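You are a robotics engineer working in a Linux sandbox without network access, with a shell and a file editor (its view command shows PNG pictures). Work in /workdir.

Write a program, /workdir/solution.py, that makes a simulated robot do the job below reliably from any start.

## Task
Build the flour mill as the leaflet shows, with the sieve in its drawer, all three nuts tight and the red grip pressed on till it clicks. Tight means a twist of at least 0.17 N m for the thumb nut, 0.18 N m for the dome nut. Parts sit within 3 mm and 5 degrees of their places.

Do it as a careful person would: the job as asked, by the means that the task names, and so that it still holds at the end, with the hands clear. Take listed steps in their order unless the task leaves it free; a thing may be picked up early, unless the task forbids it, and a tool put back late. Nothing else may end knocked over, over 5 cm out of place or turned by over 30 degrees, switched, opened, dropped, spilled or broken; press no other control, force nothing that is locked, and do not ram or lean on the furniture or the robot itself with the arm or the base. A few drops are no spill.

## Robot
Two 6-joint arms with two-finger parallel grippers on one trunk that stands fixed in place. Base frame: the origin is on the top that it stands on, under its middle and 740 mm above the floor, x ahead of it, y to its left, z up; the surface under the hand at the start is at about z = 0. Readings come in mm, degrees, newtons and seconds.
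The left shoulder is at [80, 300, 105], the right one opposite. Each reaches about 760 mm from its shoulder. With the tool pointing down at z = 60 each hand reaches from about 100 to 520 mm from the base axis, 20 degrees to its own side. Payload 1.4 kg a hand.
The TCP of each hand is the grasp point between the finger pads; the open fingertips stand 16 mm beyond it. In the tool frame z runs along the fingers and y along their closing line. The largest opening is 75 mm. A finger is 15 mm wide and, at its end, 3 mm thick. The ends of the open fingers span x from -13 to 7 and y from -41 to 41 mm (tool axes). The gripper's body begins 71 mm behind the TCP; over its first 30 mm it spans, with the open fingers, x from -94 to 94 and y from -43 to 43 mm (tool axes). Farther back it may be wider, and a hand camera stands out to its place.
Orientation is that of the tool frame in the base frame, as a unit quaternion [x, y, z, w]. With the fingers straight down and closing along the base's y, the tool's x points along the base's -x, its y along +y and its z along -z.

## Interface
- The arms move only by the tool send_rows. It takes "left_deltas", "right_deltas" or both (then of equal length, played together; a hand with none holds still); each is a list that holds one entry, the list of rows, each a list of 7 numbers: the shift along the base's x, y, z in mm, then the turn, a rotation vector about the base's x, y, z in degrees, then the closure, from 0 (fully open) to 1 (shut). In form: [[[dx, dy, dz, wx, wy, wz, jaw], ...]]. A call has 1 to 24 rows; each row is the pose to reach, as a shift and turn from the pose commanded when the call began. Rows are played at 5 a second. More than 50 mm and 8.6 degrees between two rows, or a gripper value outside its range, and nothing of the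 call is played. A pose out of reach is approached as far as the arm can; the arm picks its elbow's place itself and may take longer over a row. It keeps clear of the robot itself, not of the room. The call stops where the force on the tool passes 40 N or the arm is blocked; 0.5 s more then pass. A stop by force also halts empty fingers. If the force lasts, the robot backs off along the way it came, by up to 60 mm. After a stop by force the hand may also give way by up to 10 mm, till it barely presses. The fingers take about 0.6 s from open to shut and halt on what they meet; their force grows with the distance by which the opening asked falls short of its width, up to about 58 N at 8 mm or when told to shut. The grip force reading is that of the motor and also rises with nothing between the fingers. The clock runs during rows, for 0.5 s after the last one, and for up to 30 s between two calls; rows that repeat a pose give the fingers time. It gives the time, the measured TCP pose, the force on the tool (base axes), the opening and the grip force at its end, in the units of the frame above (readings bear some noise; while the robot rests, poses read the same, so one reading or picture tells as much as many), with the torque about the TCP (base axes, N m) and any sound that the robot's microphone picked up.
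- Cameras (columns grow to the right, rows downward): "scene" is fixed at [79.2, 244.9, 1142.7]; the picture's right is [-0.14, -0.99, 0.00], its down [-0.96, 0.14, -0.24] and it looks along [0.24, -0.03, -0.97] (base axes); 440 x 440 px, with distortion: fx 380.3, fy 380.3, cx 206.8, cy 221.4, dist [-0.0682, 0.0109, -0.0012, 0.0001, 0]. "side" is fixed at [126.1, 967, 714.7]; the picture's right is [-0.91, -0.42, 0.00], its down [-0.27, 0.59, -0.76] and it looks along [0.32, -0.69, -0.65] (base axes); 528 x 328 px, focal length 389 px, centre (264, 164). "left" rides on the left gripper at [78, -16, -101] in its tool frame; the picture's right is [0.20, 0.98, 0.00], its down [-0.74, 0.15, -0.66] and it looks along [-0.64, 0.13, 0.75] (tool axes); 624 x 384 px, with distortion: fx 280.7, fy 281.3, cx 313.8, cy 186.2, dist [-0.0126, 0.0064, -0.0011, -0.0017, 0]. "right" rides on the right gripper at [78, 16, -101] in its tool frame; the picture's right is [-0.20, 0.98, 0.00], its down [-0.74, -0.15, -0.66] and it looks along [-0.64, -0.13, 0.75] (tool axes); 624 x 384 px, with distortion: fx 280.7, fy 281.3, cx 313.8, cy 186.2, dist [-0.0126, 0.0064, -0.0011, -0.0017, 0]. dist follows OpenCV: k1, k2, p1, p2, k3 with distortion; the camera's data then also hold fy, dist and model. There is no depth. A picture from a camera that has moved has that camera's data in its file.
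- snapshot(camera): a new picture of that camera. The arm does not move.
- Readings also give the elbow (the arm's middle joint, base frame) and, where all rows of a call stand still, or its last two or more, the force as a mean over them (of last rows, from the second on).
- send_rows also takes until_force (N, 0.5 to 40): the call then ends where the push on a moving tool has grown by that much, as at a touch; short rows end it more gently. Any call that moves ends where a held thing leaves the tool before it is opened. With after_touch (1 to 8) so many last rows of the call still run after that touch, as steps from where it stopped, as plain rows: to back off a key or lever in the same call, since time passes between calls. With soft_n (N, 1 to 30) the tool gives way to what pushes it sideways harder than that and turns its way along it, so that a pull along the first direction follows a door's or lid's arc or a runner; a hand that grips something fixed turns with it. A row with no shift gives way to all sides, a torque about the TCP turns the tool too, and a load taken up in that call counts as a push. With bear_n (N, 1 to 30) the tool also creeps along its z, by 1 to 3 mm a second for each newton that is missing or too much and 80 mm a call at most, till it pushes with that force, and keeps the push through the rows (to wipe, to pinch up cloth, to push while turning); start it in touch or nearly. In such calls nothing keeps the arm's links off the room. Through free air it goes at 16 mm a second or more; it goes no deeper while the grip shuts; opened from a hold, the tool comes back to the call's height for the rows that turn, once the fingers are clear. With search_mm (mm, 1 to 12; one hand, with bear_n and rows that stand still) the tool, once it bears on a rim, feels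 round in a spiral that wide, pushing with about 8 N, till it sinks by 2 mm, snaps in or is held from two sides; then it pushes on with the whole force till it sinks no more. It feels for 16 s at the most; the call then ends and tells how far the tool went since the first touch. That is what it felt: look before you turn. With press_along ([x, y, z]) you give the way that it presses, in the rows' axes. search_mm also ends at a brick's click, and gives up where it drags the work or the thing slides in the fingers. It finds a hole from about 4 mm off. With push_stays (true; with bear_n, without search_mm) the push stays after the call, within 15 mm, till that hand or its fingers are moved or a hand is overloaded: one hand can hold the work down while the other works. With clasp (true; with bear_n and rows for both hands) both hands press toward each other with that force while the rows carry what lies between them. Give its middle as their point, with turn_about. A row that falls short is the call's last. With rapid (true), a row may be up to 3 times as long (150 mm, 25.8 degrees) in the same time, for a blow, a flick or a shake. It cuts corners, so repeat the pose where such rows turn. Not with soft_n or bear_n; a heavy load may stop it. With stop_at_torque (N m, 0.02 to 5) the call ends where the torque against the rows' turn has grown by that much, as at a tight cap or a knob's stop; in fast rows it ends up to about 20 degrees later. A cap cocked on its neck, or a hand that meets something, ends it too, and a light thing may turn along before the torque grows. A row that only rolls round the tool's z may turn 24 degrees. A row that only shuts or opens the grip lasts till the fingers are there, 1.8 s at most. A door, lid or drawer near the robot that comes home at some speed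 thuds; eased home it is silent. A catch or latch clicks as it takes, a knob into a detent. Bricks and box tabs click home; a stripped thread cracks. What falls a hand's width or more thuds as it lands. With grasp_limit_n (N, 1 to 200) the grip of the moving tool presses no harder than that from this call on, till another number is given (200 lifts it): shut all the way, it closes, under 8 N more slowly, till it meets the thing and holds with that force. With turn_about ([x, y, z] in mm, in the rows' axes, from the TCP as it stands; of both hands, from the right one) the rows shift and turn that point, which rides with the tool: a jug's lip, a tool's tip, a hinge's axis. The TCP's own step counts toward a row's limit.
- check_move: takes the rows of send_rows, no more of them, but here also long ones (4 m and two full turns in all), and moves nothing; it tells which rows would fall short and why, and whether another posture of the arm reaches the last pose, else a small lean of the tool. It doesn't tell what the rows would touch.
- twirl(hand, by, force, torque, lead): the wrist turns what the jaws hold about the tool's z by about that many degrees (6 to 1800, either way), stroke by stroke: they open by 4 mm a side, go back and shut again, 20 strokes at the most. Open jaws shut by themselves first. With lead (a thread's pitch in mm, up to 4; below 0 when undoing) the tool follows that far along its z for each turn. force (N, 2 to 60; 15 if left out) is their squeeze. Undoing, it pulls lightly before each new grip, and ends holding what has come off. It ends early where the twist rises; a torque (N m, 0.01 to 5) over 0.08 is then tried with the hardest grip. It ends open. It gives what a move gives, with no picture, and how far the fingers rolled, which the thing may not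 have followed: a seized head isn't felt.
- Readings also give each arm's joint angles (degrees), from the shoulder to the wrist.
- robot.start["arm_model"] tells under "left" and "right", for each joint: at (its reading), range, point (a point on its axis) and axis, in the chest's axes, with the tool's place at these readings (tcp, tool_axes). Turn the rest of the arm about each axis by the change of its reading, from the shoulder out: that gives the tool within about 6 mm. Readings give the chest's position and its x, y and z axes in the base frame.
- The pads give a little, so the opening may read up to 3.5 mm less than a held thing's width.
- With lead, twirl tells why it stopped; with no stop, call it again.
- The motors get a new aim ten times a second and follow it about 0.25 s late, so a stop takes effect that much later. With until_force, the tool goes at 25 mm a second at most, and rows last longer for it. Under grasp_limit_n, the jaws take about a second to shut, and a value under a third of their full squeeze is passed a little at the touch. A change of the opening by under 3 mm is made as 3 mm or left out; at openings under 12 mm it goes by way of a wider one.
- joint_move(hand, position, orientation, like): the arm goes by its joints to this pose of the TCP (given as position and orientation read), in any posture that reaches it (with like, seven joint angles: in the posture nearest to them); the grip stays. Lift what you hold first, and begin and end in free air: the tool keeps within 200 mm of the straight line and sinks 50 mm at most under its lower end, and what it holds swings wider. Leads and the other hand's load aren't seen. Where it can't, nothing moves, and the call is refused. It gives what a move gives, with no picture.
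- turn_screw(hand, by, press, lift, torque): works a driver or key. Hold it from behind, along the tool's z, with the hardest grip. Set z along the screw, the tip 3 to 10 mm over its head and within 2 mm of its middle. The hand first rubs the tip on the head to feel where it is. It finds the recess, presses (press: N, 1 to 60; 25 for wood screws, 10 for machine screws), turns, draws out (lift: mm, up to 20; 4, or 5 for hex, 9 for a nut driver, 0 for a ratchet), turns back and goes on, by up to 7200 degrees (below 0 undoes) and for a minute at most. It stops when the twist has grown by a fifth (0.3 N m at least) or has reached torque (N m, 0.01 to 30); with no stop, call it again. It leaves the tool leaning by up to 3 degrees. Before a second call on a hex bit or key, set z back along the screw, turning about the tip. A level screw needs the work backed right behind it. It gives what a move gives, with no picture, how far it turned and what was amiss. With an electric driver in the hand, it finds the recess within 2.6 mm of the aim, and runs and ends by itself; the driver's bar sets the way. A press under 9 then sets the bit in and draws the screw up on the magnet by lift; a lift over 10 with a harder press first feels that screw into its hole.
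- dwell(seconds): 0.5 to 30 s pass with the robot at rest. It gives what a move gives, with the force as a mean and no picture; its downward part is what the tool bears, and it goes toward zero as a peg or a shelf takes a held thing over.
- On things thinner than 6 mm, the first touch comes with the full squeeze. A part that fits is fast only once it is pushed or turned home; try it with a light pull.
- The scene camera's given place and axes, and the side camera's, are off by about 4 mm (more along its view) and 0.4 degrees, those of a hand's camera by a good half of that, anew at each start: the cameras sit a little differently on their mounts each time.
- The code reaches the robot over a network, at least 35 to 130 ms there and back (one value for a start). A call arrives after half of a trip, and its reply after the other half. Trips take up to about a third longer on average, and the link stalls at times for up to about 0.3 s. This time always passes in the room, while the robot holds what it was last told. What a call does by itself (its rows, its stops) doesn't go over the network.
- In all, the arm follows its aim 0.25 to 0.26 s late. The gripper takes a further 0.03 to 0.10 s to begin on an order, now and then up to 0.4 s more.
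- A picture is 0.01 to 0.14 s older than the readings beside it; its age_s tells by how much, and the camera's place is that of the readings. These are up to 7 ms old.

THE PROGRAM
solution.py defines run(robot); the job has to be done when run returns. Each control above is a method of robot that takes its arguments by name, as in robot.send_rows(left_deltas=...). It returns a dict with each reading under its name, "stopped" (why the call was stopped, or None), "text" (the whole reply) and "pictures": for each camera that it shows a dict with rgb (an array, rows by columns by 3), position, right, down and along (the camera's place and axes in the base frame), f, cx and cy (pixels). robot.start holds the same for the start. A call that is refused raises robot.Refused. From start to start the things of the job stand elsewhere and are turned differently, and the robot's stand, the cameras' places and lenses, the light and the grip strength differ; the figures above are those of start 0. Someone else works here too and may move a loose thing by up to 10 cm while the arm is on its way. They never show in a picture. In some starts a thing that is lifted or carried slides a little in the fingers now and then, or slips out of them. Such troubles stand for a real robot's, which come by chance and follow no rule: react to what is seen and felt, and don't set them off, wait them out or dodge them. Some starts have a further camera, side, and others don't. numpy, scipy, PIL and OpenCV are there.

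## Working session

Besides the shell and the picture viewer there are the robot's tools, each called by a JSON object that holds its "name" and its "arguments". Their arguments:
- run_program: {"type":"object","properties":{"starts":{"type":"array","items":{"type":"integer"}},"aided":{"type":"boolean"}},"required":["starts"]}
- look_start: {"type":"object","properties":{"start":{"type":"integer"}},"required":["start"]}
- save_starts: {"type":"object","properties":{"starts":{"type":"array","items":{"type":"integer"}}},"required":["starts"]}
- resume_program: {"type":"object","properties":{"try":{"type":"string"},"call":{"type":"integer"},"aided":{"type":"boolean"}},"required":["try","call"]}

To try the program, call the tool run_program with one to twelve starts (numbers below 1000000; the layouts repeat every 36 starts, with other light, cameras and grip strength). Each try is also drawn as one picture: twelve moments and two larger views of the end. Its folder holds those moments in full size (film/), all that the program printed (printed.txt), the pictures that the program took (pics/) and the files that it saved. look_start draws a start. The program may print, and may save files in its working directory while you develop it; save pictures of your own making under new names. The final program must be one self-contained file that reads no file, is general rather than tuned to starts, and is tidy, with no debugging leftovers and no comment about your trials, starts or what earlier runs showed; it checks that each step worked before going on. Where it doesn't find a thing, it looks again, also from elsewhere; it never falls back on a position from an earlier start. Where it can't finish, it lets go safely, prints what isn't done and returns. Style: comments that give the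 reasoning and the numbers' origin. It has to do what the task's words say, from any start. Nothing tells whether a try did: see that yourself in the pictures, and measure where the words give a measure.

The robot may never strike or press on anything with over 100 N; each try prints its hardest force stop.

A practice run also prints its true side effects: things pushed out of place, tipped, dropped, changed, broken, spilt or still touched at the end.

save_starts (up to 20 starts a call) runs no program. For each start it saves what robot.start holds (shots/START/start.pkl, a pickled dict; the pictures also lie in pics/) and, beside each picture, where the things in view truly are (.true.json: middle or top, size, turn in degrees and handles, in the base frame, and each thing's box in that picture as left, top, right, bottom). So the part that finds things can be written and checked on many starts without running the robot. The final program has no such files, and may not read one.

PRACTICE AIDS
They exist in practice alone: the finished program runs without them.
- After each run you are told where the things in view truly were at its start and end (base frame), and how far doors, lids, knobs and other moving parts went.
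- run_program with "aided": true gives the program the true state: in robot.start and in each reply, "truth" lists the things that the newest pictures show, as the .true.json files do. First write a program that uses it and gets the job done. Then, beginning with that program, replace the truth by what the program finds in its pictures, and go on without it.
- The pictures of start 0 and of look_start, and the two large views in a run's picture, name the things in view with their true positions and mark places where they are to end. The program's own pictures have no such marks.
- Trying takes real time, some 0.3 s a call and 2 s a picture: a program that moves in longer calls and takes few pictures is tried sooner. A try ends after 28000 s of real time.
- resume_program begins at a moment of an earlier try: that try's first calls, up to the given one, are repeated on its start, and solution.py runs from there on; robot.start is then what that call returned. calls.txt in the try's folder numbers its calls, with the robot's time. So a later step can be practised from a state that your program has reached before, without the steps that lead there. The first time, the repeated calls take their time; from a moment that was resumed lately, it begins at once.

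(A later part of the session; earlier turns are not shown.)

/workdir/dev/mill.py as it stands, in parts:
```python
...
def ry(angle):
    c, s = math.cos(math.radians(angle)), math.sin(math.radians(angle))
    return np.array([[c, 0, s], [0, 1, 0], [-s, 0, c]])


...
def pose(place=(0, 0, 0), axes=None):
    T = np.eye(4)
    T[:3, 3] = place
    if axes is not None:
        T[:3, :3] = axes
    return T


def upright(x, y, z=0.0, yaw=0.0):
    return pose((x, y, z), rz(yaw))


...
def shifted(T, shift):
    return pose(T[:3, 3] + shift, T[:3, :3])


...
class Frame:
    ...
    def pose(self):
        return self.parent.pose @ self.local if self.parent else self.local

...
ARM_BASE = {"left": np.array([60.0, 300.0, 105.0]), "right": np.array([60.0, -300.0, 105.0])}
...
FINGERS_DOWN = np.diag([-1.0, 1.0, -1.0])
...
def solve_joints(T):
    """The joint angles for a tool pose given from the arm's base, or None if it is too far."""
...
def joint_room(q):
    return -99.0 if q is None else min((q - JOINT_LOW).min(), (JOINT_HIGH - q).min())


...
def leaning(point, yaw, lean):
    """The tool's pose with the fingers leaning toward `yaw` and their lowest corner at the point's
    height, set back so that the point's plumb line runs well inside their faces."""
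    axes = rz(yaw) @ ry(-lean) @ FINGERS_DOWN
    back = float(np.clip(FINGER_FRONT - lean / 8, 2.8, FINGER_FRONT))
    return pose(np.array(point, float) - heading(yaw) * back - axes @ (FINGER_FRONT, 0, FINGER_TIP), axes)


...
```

```bash
cd /workdir; cat src/p50_arm.py src/p55_clear.py src/p60_world.py
```

```text
# ----------------------------------------------------------------------------
# Moving an arm. Poses here are true poses as far as the belief knows them;
# they are turned into the robot's own terms only when rows are sent.
# ----------------------------------------------------------------------------


class Trouble(Exception):
    """A step did not work; it may be tried again."""


SLACK = np.array([0.6, 0.6, 0.6, 0.17, 0.17, 0.17])  # what the arm's error model leaves unexplained


def read_pose(reply, side):
    return pose(reply[side + "_position"], Rotation.from_quat(reply[side + "_orientation"]).as_matrix())


class Arm:
    def __init__(self, world, side):
        self.world, self.side, belief = world, side, world.belief
        start = world.robot.start
        self.origin = pose(ARM_BASE[side])
        self.aim = self.read = read_pose(start, side)  # commanded and measured pose, in the robot's terms
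        self.base = Frame(belief, None, self.origin, [5, 5, 5, 1, 1, 0.3])
        self.joints = Joints(belief, self.base)
        self.joints.set(solve_joints(inverse(self.origin) @ self.read))
        self.tool = Frame(belief, self.joints, np.eye(4), SLACK)
        self.mount = inverse(self.read) @ Picture(start["pictures"][side]).reported
        self.eye = Frame(belief, self.tool, self.mount, [1.4, 1.4, 3.2, 0.2, 0.2, 0.2])
        self.opening = self.width = float(start[side + "_gripper_width"])  # asked and measured
        self.force, self.torque = np.zeros(3), np.zeros(3)
        self.held = None

    @property
    def pose(self):
        return self.tool.pose

    def note(self, read):
        """Take in a new reading. The farther the arm went, the less the old slack tells of the new."""
        q = solve_joints(inverse(self.origin) @ read)
        if q is None:
            return
        way = norm(q - self.joints.read)
        self.read = read
        self.joints.set(q)
        if way > 0.1:
            keep, cov, rows = math.exp(-way / 20), self.world.belief.cov, self.tool.rows
            cov[rows, :] *= keep
            cov[:, rows] *= keep
            self.tool.local = nudged(np.eye(4), keep * difference(self.tool.local, np.eye(4)))
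            self.tool.loosen(SLACK * math.sqrt(1 - keep * keep))
            self.joints.loosen([0.004 * math.sqrt(way)] * 6 + [0] * 6)

    def joints_for(self, T):
        """The joint readings at which the tool truly stands at T; None where it can't."""
        q = solve_joints(inverse(self.base.pose) @ T @ inverse(self.tool.local))
        return None if q is None else 2 * q - self.joints.truly(q - self.joints.errors[:6]) - self.joints.errors[:6]

    def load(self):
        return [(body_of(t.kind), inverse(self.pose) @ t.pose) for t in self.world.things if t.rides_on(self.tool)]

    def keeps_level(self):
        return len(self.load()) > 1

    def radial(self, place):
        return bearing(place - self.origin[:3, 3])

    def command(self, q):
        return self.origin @ linkage(q)[0]

    def rows(self, aims, openings):
        return [[*(T[:3, 3] - self.aim[:3, 3]).tolist(), *turn_vector(T[:3, :3] @ self.aim[:3, :3].T).tolist(),
                 float(np.clip(1 - opening / FULL_OPENING, 0, 1))] for T, opening in zip(aims, openings)]

    def send(self, aims, openings=None, **options):
        """Play rows; returns why they stopped early, if they did."""
        openings = openings or [self.opening] * len(aims)
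        for i in range(0, len(aims), 24):
            part = slice(i, i + 24)
            reply = self.world.call("send_rows", **{self.side + "_deltas": [self.rows(aims[part], openings[part])]},
                                    **options)
            stopped = reply["stopped"] or next((key for key in reply if "out of reach" in key), None)
            self.aim, self.opening = aims[part][-1], openings[part][-1]
            # After a stop, or where the tool gave way, the robot's command is where the tool is.
            if stopped or "bear_n" in options or "soft_n" in options:
                self.aim = self.read
            if stopped:
                return stopped
        return None

    def grip(self, opening, **options):
        self.send([self.aim], [opening], **options)
        return self.width

    def follow(self, corners, step=30.0, turn=6.0, **options):
        """Go through these joint readings, straight between them in joint space."""
        q, aims = solve_joints(inverse(self.origin) @ self.aim), []
        for goal in corners:
            probe = [self.command(q + (goal - q) * t) for t in np.linspace(0, 1, 9)]
            moves = np.array([difference(b, a) for a, b in zip(probe, probe[1:])])
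            n = int(8.3 * max(norm(moves[:, :3], axis=1).max() / step, norm(moves[:, 3:], axis=1).max() / turn)) + 1
            aims += [self.command(q + (goal - q) * k / n) for k in range(1, n + 1)]
            q = goal
        # Half a step at each end, so that the soft arm neither jerks nor swings on.
        if len(aims) > 1:
            aims = [between(self.aim, aims[0], 0.4), *aims[:-1], between(aims[-2], aims[-1], 0.7), aims[-1]]
        return self.send(aims + aims[-1:], **options)

    def travel(self, T):
        """To the true pose T, round whatever is in the way."""
        goal = self.joints_for(T)
        if joint_room(goal) < 0.3:
            raise Trouble("out of reach")
        stopped = self.follow(Space(self).route(goal, self.world.random))
        if stopped:
            raise Trouble(f"the {self.side} arm was stopped on its way: {stopped}")

    def aim_for(self, T):
        q = self.joints_for(T)
        if joint_room(q) < 0.3:
            raise Trouble("out of reach")
        return self.command(q)

    def line_to(self, aim, step, start=None):
        start = self.aim if start is None else start
        move = difference(aim, start)
        n = int(max(norm(move[:3]) / step, norm(move[3:]) / 4.0)) + 1
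        return [between(start, aim, k / n) for k in range(1, n + 1)]

    def move(self, T, step=15.0, **options):
        """Straight to the true pose T."""
        aims = self.line_to(self.aim_for(T), step)
        return self.send(aims + aims[-1:], **options)

    def push(self, T, step=15.0, **options):
        """Move the command by as much as the tool is short of T, keeping the lag that friction gives."""
        want = self.aim_for(T)
        aim = pose(self.aim[:3, 3] + want[:3, 3] - self.read[:3, 3],
                   want[:3, :3] @ self.read[:3, :3].T @ self.aim[:3, :3])
        aims = self.line_to(aim, step)
        return self.send(aims + aims[-1:], **options)


def between(T0, T1, t):
    return nudged(T0, difference(T1, T0) * t)
# ----------------------------------------------------------------------------
# Keeping clear of things.
# ----------------------------------------------------------------------------


class Body:
    """Solids with points on their edges, for measuring the gap to another body."""

    def __init__(self, solids, gap=6.0):
        self.solids = [s for s in solids if s.reach > 0 and s.colour]
        self.points = skin(self.solids, gap)
        self.middle = (self.points.min(0) + self.points.max(0)) / 2
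        self.reach = norm(self.points - self.middle, axis=1).max()

    def distance(self, points, enough):
        """The least distance of the points from this body, or `enough` if it is more."""
        points = points[np.square(points - self.middle).sum(1) < (self.reach + enough) ** 2]
        for solid in self.solids if len(points) else ():
            near = points[np.square(points - solid.middle).sum(1) < (solid.reach + max(enough, 0)) ** 2]
            if len(near):
                enough = min(enough, solid.distance(near).min())
        return enough

    def gap(self, T, other, other_T, enough):
        D = inverse(T) @ other_T
        if norm(carry(D, other.middle) - self.middle) > self.reach + other.reach + enough:
            return enough
        enough = self.distance(carry(D, other.points), enough)
        return other.distance(carry(inverse(D), self.points), enough)


@functools.lru_cache(maxsize=None)
def body_of(kind):
    return Body(SHAPES[kind])


@functools.lru_cache(maxsize=None)
def fingers_body(opening):
    return Body([Hull(c, "hand") for side in (-1, 1) for c in finger_corners(side, opening)], 8.0)


# The rails, the motor on the roll axis and the camera on its boom, as the other hand's camera shows them.
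PALM = Body([box(-94, 10, -45, 45, -100, -62, "hand"), tube(32, 0, -170, -100, "hand", (-44, 0)),
             box(0, 75, -30, 30, -135, -108, "hand"), box(68, 100, -35, 35, -135, -95, "hand")], 12.0)
LINK_RADIUS = 42.0


def link_points(base, q, first=1):
    """Points along the middles of an arm's links."""
    points = carry(base, linkage(q)[1][first:5])
    return np.vstack([a + np.outer(np.linspace(0, 1, int(norm(b - a) / 25) + 2), b - a)
                      for a, b in zip(points, points[1:])])


class Space:
    """What one arm has to keep clear of, as things stand now."""

    def __init__(self, arm, without=()):
        world = arm.world
        self.arm, self.base = arm, arm.base.pose
        self.bodies = [(body_of(t.kind), t.pose) for t in world.things
                       if t.known and t not in without and not t.rides_on(arm.tool)] + world.obstacles
        other = world.other(arm)
        self.bodies += [(PALM, other.pose), (fingers_body(round(other.width)), other.pose)]
        self.links = link_points(other.base.pose, other.joints.read, 0)
        self.middles = np.array([carry(T, body.middle) for body, T in self.bodies])
        self.reaches = np.array([body.reach for body, _ in self.bodies])

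    def gap_of(self, body, T, enough):
        near = norm(self.middles - carry(T, body.middle), axis=1) < self.reaches + body.reach + enough
        for i in np.flatnonzero(near):
            enough = body.gap(T, *self.bodies[i], enough)
        return enough

    def gap(self, q, opening, load=(), enough=15.0, tips=True):
        """The least gap at these joint readings. `load` lists (body, pose in the tool's frame).
        Without `tips` the fingers and the load may be at the table."""
        q = self.arm.joints.truly(q)
        T = self.base @ linkage(q)[0]
        links = link_points(self.base, q)
        for body, at in [(PALM, T), (fingers_body(round(opening)), T)] + [(b, T @ G) for b, G in load]:
            if tips or body is PALM:
                enough = min(enough, carry(at, body.points)[:, 2].min())
            # The palm is allowed 4 mm less, as the big joints' errors act on it by a long lever.
            enough = self.gap_of(body, at, enough + 4) - 4 if body is PALM else self.gap_of(body, at, enough)
        own = np.vstack([self.base[:3, 3] - np.outer((0, 35, 70), UP), links[:9]])
        hand = carry(T, PALM.points[::5])
        enough = min(enough, cdist(hand, np.vstack([own, self.links])).min() - LINK_RADIUS - 10,
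                     cdist(links, self.links).min() - 2 * LINK_RADIUS - 10)
        near = cdist(self.middles, links).min(1) < self.reaches + LINK_RADIUS + enough
        for i in np.flatnonzero(near):
            body, at = self.bodies[i]
            enough = body.distance(carry(inverse(at), links), enough + LINK_RADIUS) - LINK_RADIUS
        return enough

    def free_between(self, q0, q1, margin, opening, load):
        """Is the straight way in joint space clear? The wider a gap, the longer the next stride."""
        speed = np.abs(q1 - q0) @ np.radians([560, 560, 420, 260, 210, 150])  # bounds any point's way
        t = 0.0
        while t < 1:
            gap = self.gap(q0 + t * (q1 - q0), opening, load, 60.0)
            if gap < margin:
                return False
            t += max(10.0, 1.5 * (gap - margin)) / max(speed, 1.0)
        return True

    def route(self, goal, random):
        """Joint readings to go through to the goal: straight if possible, else over the top."""
        arm = self.arm
        opening, load, start = arm.width, arm.load(), arm.joints.read
        margin = min(14.0, self.gap(start, opening, load) - 2, self.gap(goal, opening, load) - 2)

        def raised(q, height, inward=0.0):
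            T = self.base @ linkage(q)[0]
            out = heading(arm.radial(T[:3, 3]))
            T = shifted(T, UP * height - out * inward)
            for lean in (0, 8, 16, 24, 32, 44)[:3 if arm.keeps_level() else 6]:  # leaning out reaches higher
                high = arm.joints_for(turned(T, np.cross(out, UP) * lean, T[:3, 3]))
                if joint_room(high) > 2:
                    return high
            return None

        @functools.lru_cache(maxsize=None)
        def free(a, b):
            return self.free_between(np.array(a), np.array(b), margin, opening, load)

        low = [(self.base @ linkage(q)[0])[2, 3] for q in (start, goal)]
        ways = [[]] + [[raised(q, max(0, level - z), inward) for q, z in zip((start, goal), low)]
                       for inward in (0, 60) for level in (110, 150, 190, 230, 270, 310)]
        for attempt in range(300):
            if attempt >= len(ways):
                t = random.uniform(0.2, 0.8)
                ways.append([raised(start, random.uniform(10, 200), random.uniform(-40, 100)),
                             raised(start + t * (goal - start), random.uniform(40, 260), random.uniform(-40, 160)),
                             raised(goal, random.uniform(10, 200), random.uniform(-40, 100))])
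            way = [start] + [q for q in ways[attempt] if q is not None] + [goal]
            legs = [(tuple(a), tuple(b)) for a, b in zip(way, way[1:])]
            if all(free(*leg) for leg in legs):
                return way[1:]
        raise Trouble("no clear way")
# ----------------------------------------------------------------------------
# The world as the program knows it, and how pictures improve that.
# ----------------------------------------------------------------------------

KIT = ["case", "drawer", "sieve", "rack", "shaft", "pillar", "pillar", "cone", "ring", "hopper", "bridge",
       "thumb nut", "thumb nut", "bush", "spacer", "crank", "dome nut", "grip"]


def lying(kind, shift, turn):
    """The spread of a thing that lies flat on the table."""
    return np.array([shift, shift, 0.05, 0.05, 0.05, 0 if kind in ROUND else turn])


class World:
    def __init__(self, robot):
        self.robot, self.belief = robot, Belief()
        self.random = np.random.default_rng(0)
        self.things = [Thing(self.belief, kind) for kind in KIT]
        self.obstacles = []
        self.arms = {side: Arm(self, side) for side in ARM_BASE}
        self.tones, self.heard = {}, ""

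    def all(self, kind):
        return [thing for thing in self.things if thing.kind == kind]

    def the(self, kind):
        return self.all(kind)[0]

    def other(self, arm):
        return next(a for a in self.arms.values() if a is not arm)

    def call(self, name, **arguments):
        try:
            reply = getattr(self.robot, name)(**arguments)
        except self.robot.Refused as refusal:
            raise Trouble(f"{name} was refused: {refusal}") from None
        for side, arm in self.arms.items():
            if side + "_position" in reply:
                arm.note(read_pose(reply, side))
                arm.width = float(reply[side + "_gripper_width"])
                arm.force = np.array(reply.get(side + "_mean force", reply[side + "_wrist_force"]), float)
                arm.torque = np.array(reply[side + "_ft_torque"], float)
        return reply

    def hiders(self, but=None):
        """All that may stand between a camera and a thing."""
        bodies = [(t.solids, t.pose) for t in self.things if t.known and t is not but]
        return bodies + [([s for s in hand_solids(round(arm.width, 1)) if s.reach], arm.pose)
                         for arm in self.arms.values()]

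    def balance(self, picture, camera, eye):
        """Cameras differ in brightness and colour cast, so colours are judged against the table's."""
        pixels = np.stack(np.meshgrid(*(np.arange(4, n, 12) for n in picture.size)), -1).reshape(-1, 2)
        rays = picture.rays(pixels) @ eye[:3, :3].T
        x, y, _ = (eye[:3, 3] - rays * (eye[2, 3] / np.minimum(rays[:, 2:], -1e-6))).T
        bare = (x > 0) & (x < 500) & (np.abs(y) < 500)
        bare[bare] = cast(self.hiders(), eye[:3, 3], rays[bare])[1] < 0
        if bare.sum() > 60 or camera not in self.tones and bare.any():
            self.tones[camera] = np.median(picture.tone[pixels[bare, 1], pixels[bare, 0]], axis=0)
        picture.table = self.tones.get(camera, np.median(picture.tone, axis=(0, 1)))

    def snapshot(self, arm):
        picture = Picture(self.call("snapshot", camera=arm.side)["pictures"][arm.side])
        arm.note(picture.reported @ inverse(arm.mount))  # given to more digits than the reading
        self.balance(picture, arm.side, arm.eye.pose)
        return picture

    def set_mount(self, arm, picture):
        """The fingers are at a known place in the tool's frame: they show how the camera sits."""
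        link = self.belief.link(arm.tool, arm.eye)
        found = fit(picture, arm.eye.pose, hand_solids(round(arm.width, 1)), arm.pose, [],
                    link @ self.belief.cov @ link.T, self.random)
        if found and found.edge > 0.4:
            self.belief.learn(link, found.weight, found.pull)

    def measure(self, picture, eye, thing):
        """Fit one thing to a picture and learn from it. True if it was seen, False if it is not
        where it should be, None if it is out of view."""
        link = self.belief.link(thing, eye)
        cov = link @ self.belief.cov @ link.T
        found = fit(picture, eye.pose, thing.solids, thing.pose, self.hiders(thing), cov, self.random)
        if found is None or found.count < 20:
            return None
        surprise = found.nudge @ np.linalg.solve(cov + 1e-4 * np.eye(6), found.nudge)
        good = found.edge > 0.42 and (found.fill is None or found.fill > 0.12) and surprise < 36
        self.log_fit(picture, eye, thing, found, surprise, good)
        if good:
            self.belief.learn(link, found.weight, found.pull)
        return bool(good)

    def log_fit(self, *details):
        pass

    def look(self, arm, *wanted):
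        """Take a picture with a hand's camera and measure all that it shows, large and near things
        first. Tells for each thing whether it was seen."""
        picture = self.snapshot(arm)
        eye = inverse(arm.eye.pose)
        order = []
        for thing in self.things:
            if thing.known:
                body = body_of(thing.kind)
                middle = carry(eye @ thing.pose, body.middle)
                size = body.reach / norm(middle) * picture.focal[0]
                near = norm(middle) < 420 and middle[2] > 0 and picture.inside(picture.project(middle), -size)
                if near or thing in wanted:
                    order.append((size * (1.0 if thing.solids[0].colour in TONES else 0.2), thing))
        order.sort(key=lambda item: -item[0])
        return {thing: self.measure(picture, arm.eye, thing) for _, thing in order}
```

```bash
cd /workdir; cat src/p70_handle.py dev/h.py dev/x1.py dev/build.py solution.py; sed -n 1,30p dev/k.py
```

```text
# ----------------------------------------------------------------------------
# Taking hold of things and carrying them.
# ----------------------------------------------------------------------------

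# A hold: where the fingertips go in the thing's frame, which way the fingers lean, the width between
# them, and the least, best and greatest lean. The arm reaches the top of the mill only with the hand
# leaning outward, and a part keeps the lean it was picked with; the camera would meet the table
# beyond some 40 degrees.
Hold = collections.namedtuple("Hold", "point yaws width leans")
HOLDS = {
    "case": [Hold((0, 0, 74.5), (90, -90), 20.0, (0, 5, 35))],
    # The inner finger goes into the sieve and clamps its wall to the drawer's front.
    "drawer": [Hold((0, -65.5, 34), (0, 180), 13.0, (-10, 5, 35))],
    "sieve": [Hold((x, 0, 8), (90, -90), 2.0, (0, 15, 45)) for x in (-42.5, 42.5)]
    + [Hold((0, y, 8), (0, 180), 2.0, (0, 15, 45)) for y in (-51.5, 51.5)],
    "shaft": [Hold((0, 0, 66), (0,), 11.4, (15, 25, 55))],
    "cone": [Hold((0, 0, 1.8), (0,), 35.4, (15, 35, 40))],
    "ring": [Hold((0, 0, 12), (0,), 60.0, (20, 45, 45))],
    "hopper": [Hold((0, y, 36), (0,), 3.5, (10, 30, 45)) for y in (-42.3, 42.3)],
    "pillar": [Hold((0, 0, 44), (0,), 17.0, (15, 30, 55))],
    "bridge": [Hold((0, 0, 1.8), (0, 180), 30.0, (10, 35, 40))],
    "thumb nut": [Hold((0, 0, 2.2), (0,), 24.0, (10, 30, 40))],
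    "bush": [Hold((0, 0, 9), (0,), 28.0, (10, 30, 40))],
    "spacer": [Hold((0, 0, 1.8), (0,), 26.0, (10, 30, 40))],
    "crank": [Hold((0, 0, 1.8), (0, 180), 24.0, (10, 35, 40))],
    "dome nut": [Hold((0, 0, 2.5), (0,), 25.0, (10, 35, 40))],
    "grip": [Hold((0, 0, 20), (0,), 31.6, (10, 35, 45))],
}
Grasp = collections.namedtuple("Grasp", "pose width cost")  # the tool's pose in the thing's frame


def leaning(point, yaw, lean):
    """The tool's pose with the fingers leaning toward `yaw` and their lowest corner at the point's
    height, set back so that the point's plumb line runs well inside their faces."""
    axes = rz(yaw) @ ry(-lean) @ FINGERS_DOWN
    back = float(np.clip(FINGER_FRONT - lean / 8, 2.8, FINGER_FRONT))
    return pose(np.array(point, float) - heading(yaw) * back - axes @ (FINGER_FRONT, 0, FINGER_TIP), axes)


def grasps(kind):
    return [Grasp(leaning(hold.point, yaw, lean), hold.width, abs(lean - hold.leans[1]) / 10)
            for hold in HOLDS[kind] for yaw in hold.yaws for lean in range(hold.leans[0], hold.leans[2] + 1, 5)]


def spins(kind):
    """The turns about its axis that leave a thing looking the same."""
    return range(0, 360, 15) if kind in ROUND else (0, 180) if kind in ("bridge", "sieve") else (0,)


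def spun(angle):
    return upright(0, 0, 0, angle)


def lifted(T, height):
    return shifted(T, UP * height)


def opened(width, play):
    return min(FULL_OPENING, width + 2 * play)


def joint_cost(arm, poses):
    """0 for poses that the arm takes with ease, more near the ends of its joints, infinite beyond."""
    qs = [arm.joints_for(T) for T in poses]
    room = min(joint_room(q) for q in qs)
    if room < 3:
        return math.inf, qs
    return max(0, 12 - room) / 4 + (abs(qs[0][5]) + abs(qs[0][4])) / 90, qs


def gap_cost(gap):
    return math.inf if gap < 2.5 else max(0.0, 12 - gap) ** 2 / 20


def cheapest(choices, extra):
    """Of (cost, choice) pairs the one that is cheapest with extra(choice) added, which is slow to find."""
    best = (math.inf, None)
    for cost, choice in sorted(choices, key=lambda item: item[0]):
        if cost >= best[0]:
            break
        cost += extra(choice)
        if cost < best[0]:
            best = (cost, choice)
    return best


PICK_HEIGHTS = (0, 15, 35, 60)


def plan_pick(space, kind, T, grasp):
    """The cost of taking a thing at T with this grasp, and the spin at which that is."""
    choices = []
    for spin in (spins(kind) if kind in ROUND else (0,)):
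        cost, qs = joint_cost(space.arm, [lifted(T @ spun(spin) @ grasp.pose, h) for h in PICK_HEIGHTS])
        choices.append((cost, (spin, qs)))
    opening = opened(grasp.width, 8)
    cost, choice = cheapest(choices, lambda c: gap_cost(min(space.gap(q, opening, tips=False) for q in c[1])))
    return cost, choice and choice[0]


def settle(arm, goal, point, sideways, up=1.0, tries=6):
    """Bring a point of the tool to where it is at the goal pose. The joints stick and then slip by
    about a millimetre, so this takes a few pushes."""
    for attempt in range(tries):
        miss = carry(goal, point) - carry(arm.pose, point)
        askew = norm(difference(goal, arm.pose)[3:])
        if norm(miss[:2]) < sideways and abs(miss[2]) < up and askew < 1.5:
            return True
        # Small turns are left alone: correcting them would set more joints slipping.
        arm.push(goal if askew > 1.0 else shifted(arm.pose, miss * (1.0 if attempt < 3 else 0.7)))
    return False


def pick(arm, thing, grasp, spin):
    """Take a thing up from where it stands and check that it came along."""
    world = arm.world

    def goal(height=0.0):
        return lifted(thing.pose @ spun(spin) @ grasp.pose, height)

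    arm.grip(opened(grasp.width, 8))
    arm.travel(goal(PICK_HEIGHTS[-1]))
    if not world.look(arm, thing)[thing]:
        raise Trouble(f"the {thing.kind} is not where it was")
    arm.move(goal(22))
    world.look(arm, thing)
    if arm.move(goal(3), step=8, until_force=14):
        raise Trouble(f"the fingers met something over the {thing.kind}")
    world.look(arm, thing)
    settle(arm, goal(), (FINGER_FRONT, 0, FINGER_TIP), 1.2, 0.7)
    width = arm.grip(0)
    if abs(width - grasp.width + 1) > 4:
        raise Trouble(f"the fingers closed on {width:.0f} mm, which is not the {thing.kind}")
    thing.local = thing.local @ spun(spin)
    thing.hand_to(arm.tool)
    arm.held = thing
    centre_in_fingers(arm, thing, grasp)
    world.look(arm, thing)
    arm.move(lifted(arm.pose, 30), step=10)
    thing.loosen([0.3, 0.3, 0.3, 1.0, 1.0, 0.5])
    if not world.look(arm, thing)[thing]:
        raise Trouble(f"the {thing.kind} did not come along")


def centre_in_fingers(arm, thing, grasp):
    """Shutting moves the thing to the middle between the fingers and squares it to their faces."""
    belief = thing.belief
    to_thing = adjoint(inverse(thing.local))
    free = to_thing @ np.diag([0.3, 4.0, 0.3, 3.0, 0.5, 3.0])
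    belief.cov[thing.rows, thing.rows] += free @ free.T
    link = adjoint(thing.local) @ belief.link(thing, arm.tool)
    miss = difference(inverse(thing.local @ grasp.pose), np.eye(4))
    weight = np.diag(np.array([0, 1 / 0.3, 0, 1 / 0.6, 0, 0 if thing.kind in ROUND else 1 / 0.8]) ** 2)
    if thing.kind in ROUND:  # only its axis is squared, which leans in the tool's frame
        about = np.r_[0, 0, 0, np.cross(thing.local[:3, 2], (0, 1, 0))]
        weight[3, 3] = 0
        weight += np.outer(about, about) / 0.6 ** 2
    belief.learn(link, weight, weight @ miss)
"""dev harness: logging, overlays, truth, checkpoints"""
import sys,os,time,pickle,json,traceback,glob
sys.path.insert(0,'/workdir/dev')
import mill; from mill import *
from k import watchdog
np.set_printoptions(precision=1,suppress=True,linewidth=170)
KIND={'mill case':'case','flour drawer':'drawer','flour sieve':'sieve','mill shaft':'shaft','grinding cone':'cone','grinding ring':'ring','mill hopper':'hopper','bridge bar':'bridge','bearing bush':'bush','copper spacer':'spacer'}
LOG=[None]; N=[0]; T0=time.time()
def log(*a):
    if LOG[0] is None: LOG[0]=open('log.txt','w')
    print(*a,file=LOG[0],flush=True)
def tpose(t):
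    k=KIND.get(t['name'],t['name']); T=upright(t['centre'][0],t['centre'][1],t['foot_top_z'][0],t['yaw'])
    if k=='drawer': T=T@pose((0,20,0))
    if k=='crank': T=T@pose((-42,0,0))
    return k,T
def from_truth(w,things,grip=None,sig=2.0):
    seen={}
    for t in things:
        k,T=tpose(t)
        if k not in SHAPES: continue
        th=w.all(k)[seen.get(k,0)]; seen[k]=seen.get(k,0)+1; th.put(None,T,lying(k,sig,2)); th.known=True
    s=w.the('shaft').place; ps=sorted((p.place for p in w.all('pillar')),key=lambda p:norm(p-s))
    r=w.the('rack'); r.put(None,upright(ps[0][0],ps[0][1],0,bearing(s-ps[1])-90),lying('rack',sig,2)); r.known=True
    if grip: g=w.the('grip'); g.put(None,upright(*grip),lying('grip',4,0)); g.known=True
def overlay(w,pic,eye,res,z=2):
    im=cv2.resize(pic.rgb[:,:,::-1],None,fx=z,fy=z,interpolation=cv2.INTER_CUBIC)
    for t,ok in res.items():
        if ok is None: continue
        s=Sight(pic,eye,t.solids,t.pose,w.hiders(t))
        for u in s.pixels(s.points): cv2.circle(im,tuple(np.round((u+.5)*z-.5).astype(int)),0 if ok else 1,(255,255,0) if ok else (255,0,255),-1)
    return im[::-1,::-1].copy()
class Tap:
    """wraps robot: numbers and logs calls"""
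    def __init__(s,robot): s.robot=robot; s.start=robot.start; s.Refused=robot.Refused; s.last=robot.start
    def __getattr__(s,name):
        def f(**k):
            N[0]+=1
            try: r=getattr(s.robot,name)(**k)
            except s.Refused as e: log(N[0],name,'REFUSED',e); raise
            if 'truth' in r: s.truth=r['truth']
            if name=='send_rows':
                h=[x for x in k if x.endswith('_deltas')][0]; rows=k[h][0]; h=h[:-7]
                odd=[l for l in r['text'].split('\n') if not l.startswith(('left_','right_','time','chest','left joints','right joints','truth'))]
                log(N[0],f"t={r['time']:.0f}",h[0],len(rows),'d',np.array(rows[-1][:6]),'j%.2f'%rows[-1][6],{a:b for a,b in k.items() if not a.endswith('_deltas')} or '','got',np.array(r[h+'_position'])-s.last[h+'_position'],turn_vector(read_pose(r,h)[:3,:3]@read_pose(s.last,h)[:3,:3].T),'z',r[h+'_position'][2],'w',r[h+'_gripper_width'],r[h+'_grasp_force'],'F',np.array(r.get(h+'_mean force',r[h+'_wrist_force'])),'M',r[h+'_ft_torque'],odd or '',r['stopped'] or '')
            elif name!='snapshot': log(N[0],name,{a:b for a,b in k.items() if not a.endswith('_deltas')},[l for l in r['text'].split('\n') if not l.startswith(('left_','right_','time','chest','left joints','right joints','truth'))])
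            if 'time' in r: s.last=r
            return r
        return f
FITS=[]
def log_fit(self,picture,eye,thing,found,surprise,good): FITS.append(f"{thing.kind}{'' if good else ' BAD'} n{found.count} e{found.edge:.2f} f{-1 if found.fill is None else found.fill:.2f} s{surprise:.0f} d{norm(found.nudge[:3]):.1f}")
World.log_fit=log_fit
_look=World.look; _snap=World.snapshot
def snap(self,arm): self.lastpic=_snap(self,arm); return self.lastpic
def look(self,arm,*wanted,**k):
    FITS.clear(); t=time.time(); res=_look(self,arm,*wanted,**k)
    log(N[0],'look',f'{time.time()-t:.1f}s',' | '.join(FITS))
    if SAVE[0]: os.makedirs('ov',exist_ok=True); cv2.imwrite(f'ov/{N[0]:04d}.jpg',overlay(self,self.lastpic,arm.eye.pose,res),[1,88])
    return res
SAVE=[True]
World.look=look; World.snapshot=snap
def checkpoint(obj,w,name):
    r,p=w.robot,getattr(w,'lastpic',None); w.robot=None; w.lastpic=None
    pickle.dump((N[0],obj),open(f'ck_{name}.pkl','wb')); w.robot=r; log('== checkpoint',name,'call',N[0],f'real {time.time()-T0:.0f}s')
def restore(path,robot):
    watchdog(1500); N[0],w=pickle.load(open(path,'rb')); w.robot=Tap(robot); return w.robot,w
from h import *
import h
def setup(robot,grip=None):
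    watchdog(900)
    R=Tap(robot); w=World(R); from_truth(w,robot.start['truth']['things'] if isinstance(robot.start['truth'],dict) else robot.start['truth'],grip)
    for s,a in w.arms.items(): w.set_mount(a,Picture(R.start['pictures'][s]))
    return R,w
def take(w,a,t):
    sp=Space(a,[t]); best=min(((plan_pick(sp,t.kind,t.pose,g),g) for g in grasps(t.kind)),key=lambda x:x[0][0]+x[1].cost)
    (c,spin),g=best; log('pick',t.kind,c,spin,g.cost); pick(a,t,g,spin); return g
def run(robot):
    print(type(robot.start['truth']),len(robot.start['truth']))
    R,w=setup(robot); a=w.arms['left']; case=w.the('case')
    log(R.check_move(left_deltas=[[[0,0,300,0,0,0,0],[-250,0,-50,0,-40,0,0],[0,0,50,0,0,0,0]]]))
    w.look(a)
    a.move(turned(lifted(a.pose,60),[0,-15,0],a.pose[:3,3]))
    for p,yaw,t in (((330,300,170),-20,15),((250,200,150),-30,10),((330,130,190),-20,20)):
        a.travel(leaning(p,yaw,t)); w.look(a)
    checkpoint(w,w,'a')
    sp=Space(a,[case]); g=min(grasps('case'),key=lambda g:plan_pick(sp,'case',case.pose,g)[0]+g.cost)
    goal=lambda h=0:lifted(case.pose@g.pose,h)
    a.grip(32); a.travel(goal(110)); w.look(a); a.move(goal(60)); w.look(a); a.move(goal(15)); w.look(a); settle(a,goal(12),(6,0,15),1); a.move(goal(1),until_force=12); w.look(a); settle(a,goal(),(6,0,15),1,.7)
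    a.grip(0); case.hand_to(a.tool); case.loosen([1,1,1,1,1,1]); w.look(a)
    T=a.pose
    for hh in (5,10,15,20):
        a.move(lifted(T,hh)); R.dwell(seconds=1); case.loosen([1,1,2,2,2,1]); w.look(a); log('case',case.place,lean_of(case.pose),yaw_of(case.pose))
    a.move(lifted(T,4))
    for ang in (15,30,45):
        a.move(turned(lifted(T,4),[0,0,ang],case.place)); case.loosen([1,1,2,2,2,5]); w.look(a); log('case',case.place,lean_of(case.pose),yaw_of(case.pose))
    a.move(lifted(a.pose,-2)); a.grip(32); case.hand_to(None); case.put(None,upright(*case.place[:2],0,yaw_of(case.pose)),lying('case',3,3)); w.look(a)
    a.move(lifted(a.pose,100)); w.look(a); checkpoint(w,w,'b')
"""concatenate src/p*.py -> dev/mill.py (library for dev) ; with 'final' also -> solution.py"""
import glob,sys
s='\n\n'.join(open(f).read().rstrip()+'\n' for f in sorted(glob.glob('/workdir/src/p*.py')))
open('/workdir/dev/mill.py','w').write(s)
if 'final' in sys.argv: open('/workdir/solution.py','w').write(s)
import sys; sys.path.insert(0,'/workdir/dev')
from x1 import *
def run(robot):
    R,w=restore('/workdir/runs/010_start0/ck_a.pkl',robot); a=w.arms['left']; case=w.the('case')
    sp=Space(a,[case]); g=min(grasps('case'),key=lambda g:plan_pick(sp,'case',case.pose,g)[0]+g.cost)
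    goal=lambda h=0:lifted(case.pose@g.pose,h)
    a.grip(32); a.travel(goal(110)); w.look(a); a.move(goal(15)); w.look(a); a.move(goal(1),until_force=12); settle(a,goal(),(6,0,15),1,.7)
    a.grip(0); T=a.pose
    for hh in (10,20,25,30,35,40,45,50,55):
        a.move(lifted(T,hh)); R.dwell(seconds=1); log(R.last['left_mean force'])
        if a.pose[2,3]-T[2,3]>8: break
    R.snapshot(camera='left'); R.snapshot(camera='side')
    a.move(turned(lifted(T,hh),[0,0,45],case.place)); R.snapshot(camera='left')
    a.move(turned(lifted(T,0),[0,0,45],case.place),step=5); a.grip(32); a.move(lifted(a.pose,100))
"""exploration helpers"""
import numpy as np, pickle, time
from scipy.spatial.transform import Rotation as Rot
np.set_printoptions(precision=2,suppress=True,linewidth=160)
def rx(a): a=np.radians(a); c,s=np.cos(a),np.sin(a); return np.array([[1,0,0],[0,c,-s],[0,s,c]])
def ry(a): a=np.radians(a); c,s=np.cos(a),np.sin(a); return np.array([[c,0,s],[0,1,0],[-s,0,c]])
def rz(a): a=np.radians(a); c,s=np.cos(a),np.sin(a); return np.array([[c,-s,0],[s,c,0],[0,0,1]])
def rvec(R): return Rot.from_matrix(R).as_rotvec(degrees=True)
def rmat(v): return Rot.from_rotvec(v,degrees=True).as_matrix()
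DOWN=np.diag([-1.,1,-1])
BASE={'left':np.array([60,300,105.]),'right':np.array([60,-300,105.])}
LO=np.array([-148,-88,2,-88,-88,-118.]); HI=np.array([148,118,175,88,88,118.])
def q_read(h,r):
    a=r[h+'_joint angles']; s=1 if h=='left' else -1
    return np.array([-s*a[0],a[1],a[3],a[4],s*(a[5]-90),s*a[6]])
def chain(h,q):
    R0=rz(q[0]); S=BASE[h]+R0@[20,0,0]; R1=R0@ry(q[1]); E=S+R1@[0,0,264.]
    R2=R1@ry(q[2]-90); J=E+R2@[245,0,60.]; R3=R2@ry(q[3]-90); W=J+R3@[0,0,-74.]
    R4=R3@rx(q[4]); R=R4@rz(q[5])@DOWN; p=W+R@[44,0,166.3]
    pts=np.array([BASE[h],S,E,J,W,W]); ax=np.array([R0[:,2],R0[:,1],R0[:,1],R0[:,1],R3[:,0],R4[:,2]])
    return p,R,pts,ax
def fk(h,q): return chain(h,q)[:2]
def ik(h,p,R):
    W=np.asarray(p)-R@[44,0,166.3]-BASE[h]
    q0=np.degrees(np.arctan2(W[1],W[0])); R0=rz(q0); W=R0.T@W; M=R0.T@R@DOWN
    pitch=np.degrees(np.arctan2(M[0,2],M[2,2])); q4=-np.degrees(np.arcsin(M[1,2])); q5=np.degrees(np.arctan2(M[1,0],M[1,1]))
    J=W+ry(pitch)@[0,0,74.]-[20,0,0]; d=np.hypot(J[0],J[2]); L=np.hypot(245,60)
    c=(d*d-264**2-L*L)/(2*264*L)
    if abs(c)>1: return None
    e=np.arccos(c); q1=np.degrees(np.arctan2(J[0],J[2])-np.arctan2(L*np.sin(e),264+L*np.cos(e)))
```

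View /workdir/start0/pics/000_scene.png

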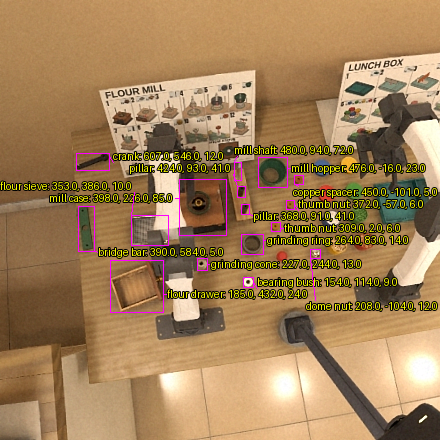

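```bash
cd /workdir; ls runs/011_start0 runs/011_start0/pics; cat runs/011_start0/log.txt | cut -c1-260 | tail -32; cat tmp/mont.py
```

```text
runs/011_start0:
calls.txt
film
film.png
log.txt
ov
pics
printed.txt
solution.py

runs/011_start0/pics:
011_left.json
011_left.png
015_left.json
015_left.png
017_left.json
017_left.png
043_left.json
043_left.png
044_side.json
044_side.png
047_left.json
047_left.png
14 look 1.2s case n733 e0.60 f0.73 s4 d1.1 | rack n159 e0.70 f0.49 s2 d0.5 | pillar n39 e0.78 f0.37 s1 d0.2 | pillar n94 e0.67 f0.36 s0 d0.2 | hopper n78 e0.68 f0.63 s2 d0.6 | shaft n156 e0.59 f-1.00 s2 d0.2 | sieve BAD n110 e0.21 f0.43 s1 d0.3
15 t=19 l 2 d [  0.3  -0.8 -13.5  -0.1   0.   -0.1] j0.57 {'until_force': 12} got [  0.8   0.2 -11.6] [-0.1 -0.2  0.1] z 92.6 w 32.3 0.1 F [-0.4  0.6  0.2] M [0.02, 0.01, 0.03]  
16 t=20 l 2 d [-0.2  0.3 -0.9  0.   0.   0. ] j0.57  got [ 0.2  0.5 -0.1] [-0.   0.   0.1] z 92.5 w 32.3 0.1 F [ 0.5 -1.   0.7] M [0.01, 0.06, 0.01]  
17 t=21 l 2 d [-0.4 -0.2 -0.8 -0.   0.  -0. ] j0.57  got [-1.1 -0.2 -2.2] [ 0.1  0.1 -0.1] z 90.3 w 32.3 0.0 F [ 1.3  0.2 -0.6] M [0.0, 0.03, 0.0]  
18 t=22 l 2 d [ 0.7 -0.   1.3  0.   0.   0. ] j0.57  got [-0.3 -0.1  0.1] [0. 0. 0.] z 90.4 w 32.3 0.0 F [ 0.7 -0.9  0.4] M [0.02, 0.0, -0.01]  
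19 t=23 l 2 d [0.7 0.1 0.8 0.  0.  0. ] j0.57  got [1.6 0.4 1.2] [-0.1 -0.2  0.1] z 91.6 w 32.3 0.0 F [-0.7  0.2 -0.4] M [-0.02, 0.01, 0.0]  
20 t=24 l 1 d [0. 0. 0. 0. 0. 0.] j1.00  got [ 0.5 -0.2  0.8] [ 0.1 -0.1 -0.1] z 92.4 w 19.7 58.2 F [-2.2  0.7 -0.6] M [-0.09, -0.13, 0.0]  
21 t=25 l 2 d [ 0.1 -0.   9.3  0.2 -0.1  0.1] j1.00  got [-0.2  0.1  0.4] [0.1 0.2 0. ] z 92.8 w 19.7 58.4 F [-4.1  0.9 -7.8] M [-0.06, -0.21, 0.01]  
22 dwell {'seconds': 1} []
[-3.79, 0.42, -7.1]
23 t=28 l 2 d [ 0. -0. 10.  0. -0.  0.] j1.00  got [-0.9  0.5  0.8] [0.3 1.5 0.1] z 93.6 w 19.7 58.3 F [ -1.9   0.1 -10. ] M [0.01, -0.19, 0.01]  
24 dwell {'seconds': 1} []
[-1.93, -0.1, -10.3]
25 t=30 l 2 d [-0.  0.  5.  0. -0.  0.] j1.00  got [-0.6 -0.7 -0.1] [ 0.1  0.3 -0.1] z 93.5 w 19.7 58.6 F [ -1.8   1.4 -13.5] M [-0.1, -0.21, 0.04]  
26 dwell {'seconds': 1} []
[-2.01, 0.27, -12.5]
27 t=33 l 2 d [ 0. -0.  5.  0. -0.  0.] j1.00  got [ 0.  -0.5  0.5] [ 0.1  0.8 -0. ] z 94.0 w 19.7 58.2 F [ -2.3   0.6 -14.4] M [-0.22, -0.16, -0.02]  
28 dwell {'seconds': 1} []
[-1.63, 0.69, -14.4]
29 t=36 l 2 d [-0.  0.  5.  0. -0.  0.] j1.00  got [-3.5  1.4  0.6] [0.3 1.4 0. ] z 94.6 w 19.7 57.8 F [ -1.7  -0.1 -16.9] M [-0.18, -0.14, -0.02]  
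30 dwell {'seconds': 1} []
[-2.59, 0.96, -16.06]
31 t=38 l 2 d [-0.  0.  5.  0. -0.  0.] j1.00  got [ 0.8 -0.7  1.9] [0.1 0.5 0. ] z 96.5 w 19.7 58.1 F [ -2.2   0.3 -18.8] M [-0.12, -0.06, -0.04]  
32 dwell {'seconds': 1} []
[-2.1, 0.55, -18.72]
33 t=41 l 2 d [-0.  0.  5.  0. -0.  0.] j1.00  got [ 0.6 -0.4  4.1] [0. 0. 0.] z 100.6 w 19.7 58.5 F [ -2.6   0.5 -19.2] M [-0.08, -0.04, 0.02]  
34 dwell {'seconds': 1} []
[-2.08, 0.46, -19.19]
37 t=46 l 13 d [ 2.4  1.3  0.1 -1.8  1.  45. ] j1.00  got [5.5 0.9 0.6] [ 2.  -0.1 44.8] z 101.2 w 19.2 58.6 F [  1.5  -0.7 -15.2] M [-0.19, -0.14, -0.01]  
39 t=49 l 11 d [ -0.3   0.1 -45.1   0.   -0.    0. ] j1.00  got [-2.5  2.8 -5.5] [-0.6 -4.1  0.2] z 95.7 w 19.2 57.7 F [ 0.8 -0.8  3.4] M [0.12, 0.13, 0.02]  
40 t=50 l 1 d [0. 0. 0. 0. 0. 0.] j0.57  got [ 2.8 -1.  -1. ] [-0.2 -0.5  0.1] z 94.7 w 32.2 0.0 F [-0.3  0.   1. ] M [0.02, 0.07, -0.01]  
41 t=52 l 8 d [  0.1   0.9 102.4   0.3   0.    0.1] j0.57  got [ -0.1   0.3 100.2] [-0.  -0.3 -0. ] z 194.9 w 32.2 0.1 F [-1.7  0.3 -1.6] M [0.04, -0.02, 0.0]  
import cv2, numpy as np, sys
def montage(ims, cols, labels=None):
    h=max(i.shape[0] for i in ims); w=max(i.shape[1] for i in ims)
    rows=(len(ims)+cols-1)//cols
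    out=np.zeros((rows*h,cols*w,3),np.uint8)
    for k,i in enumerate(ims):
        i=i.copy()
        if labels: cv2.putText(i,str(labels[k]),(4,16),0,0.55,(0,0,0),3); cv2.putText(i,str(labels[k]),(4,16),0,0.55,(0,255,255),1)
        out[(k//cols)*h:(k//cols)*h+i.shape[0],(k%cols)*w:(k%cols)*w+i.shape[1]]=i
    return out
```

View /workdir/runs/011_start0/pics/044_side.png

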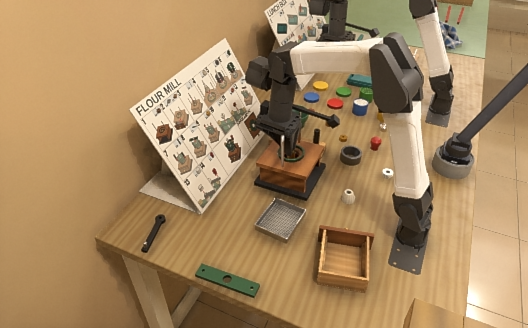

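View /workdir/runs/011_start0/pics/043_left.png

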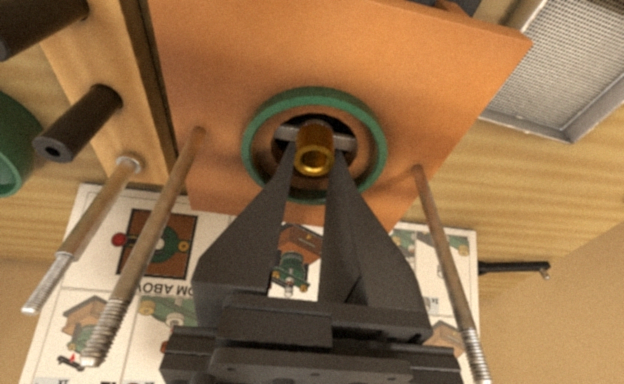

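```bash
cd /workdir; export PYTHONPATH=$PYTHONPATH:/workdir/tmp:/workdir/dev:/workdir/src OMP_NUM_THREADS=1; python dev/build.py; cat > tmp/kb.py <<'E'
from mill import *
base=pose(ARM_BASE['left'])
for lean in (35,40,-35,-40):
  print('lean',lean,'(max bridge bottom z with room>3); rows radius, cols phi 30..90')
  for r in (250,300,350,400,450,500):
    row=[]
    for phi in (30,40,50,60,70,80,90):
        best=-1
        for off in (-30,0,30):
          for flip in (0,180):
            C=upright(r,0,0,phi+flip)
            if lean>0: G=leaning((off,0,1.8),0,lean)
            else:
                axes=ry(-lean)@FINGERS_DOWN; G=pose(np.array((off,0,1.8))-axes@(-7,0,14),axes)
            for z in range(140,260,3):
                T=shifted(C@G,(0,0,z-105))
                if joint_room(solve_joints(T))>3: best=max(best,z)
                else: break
        row.append(best)
    print(r,row)
E
python tmp/kb.py
```

```text
lean 35 (max bridge bottom z with room>3); rows radius, cols phi 30..90
250 [257, 257, 242, 215, 188, 158, -1]
300 [257, 257, 248, 221, 191, 161, -1]
350 [257, 257, 242, 215, 188, 155, -1]
400 [257, 248, 224, 200, 170, -1, -1]
450 [251, 230, 203, 170, 140, -1, -1]
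500 [221, 200, 170, -1, -1, -1, -1]
lean 40 (max bridge bottom z with room>3); rows radius, cols phi 30..90
250 [257, 257, 254, 221, 188, 152, -1]
300 [257, 257, 257, 233, 197, 158, -1]
350 [257, 257, 257, 230, 194, 155, -1]
400 [257, 257, 245, 215, 179, -1, -1]
450 [257, 254, 221, 188, 152, -1, -1]
500 [248, 224, 191, 146, -1, -1, -1]
lean -35 (max bridge bottom z with room>3); rows radius, cols phi 30..90
250 [-1, 242, 242, 215, 188, 164, 140]
300 [-1, 251, 245, 233, 203, 173, 140]
350 [-1, -1, 257, 242, 206, 170, -1]
400 [-1, -1, 251, 236, 197, 155, -1]
450 [-1, -1, 245, 218, 173, -1, -1]
500 [-1, -1, -1, 182, -1, -1, -1]
lean -40 (max bridge bottom z with room>3); rows radius, cols phi 30..90
250 [242, 254, 254, 221, 188, 161, -1]
300 [-1, 257, 257, 245, 206, 170, -1]
350 [-1, -1, 257, 254, 212, 170, -1]
400 [-1, -1, 257, 251, 206, 158, -1]
450 [-1, -1, 257, 236, 185, -1, -1]
500 [-1, -1, -1, 203, 146, -1, -1]
```

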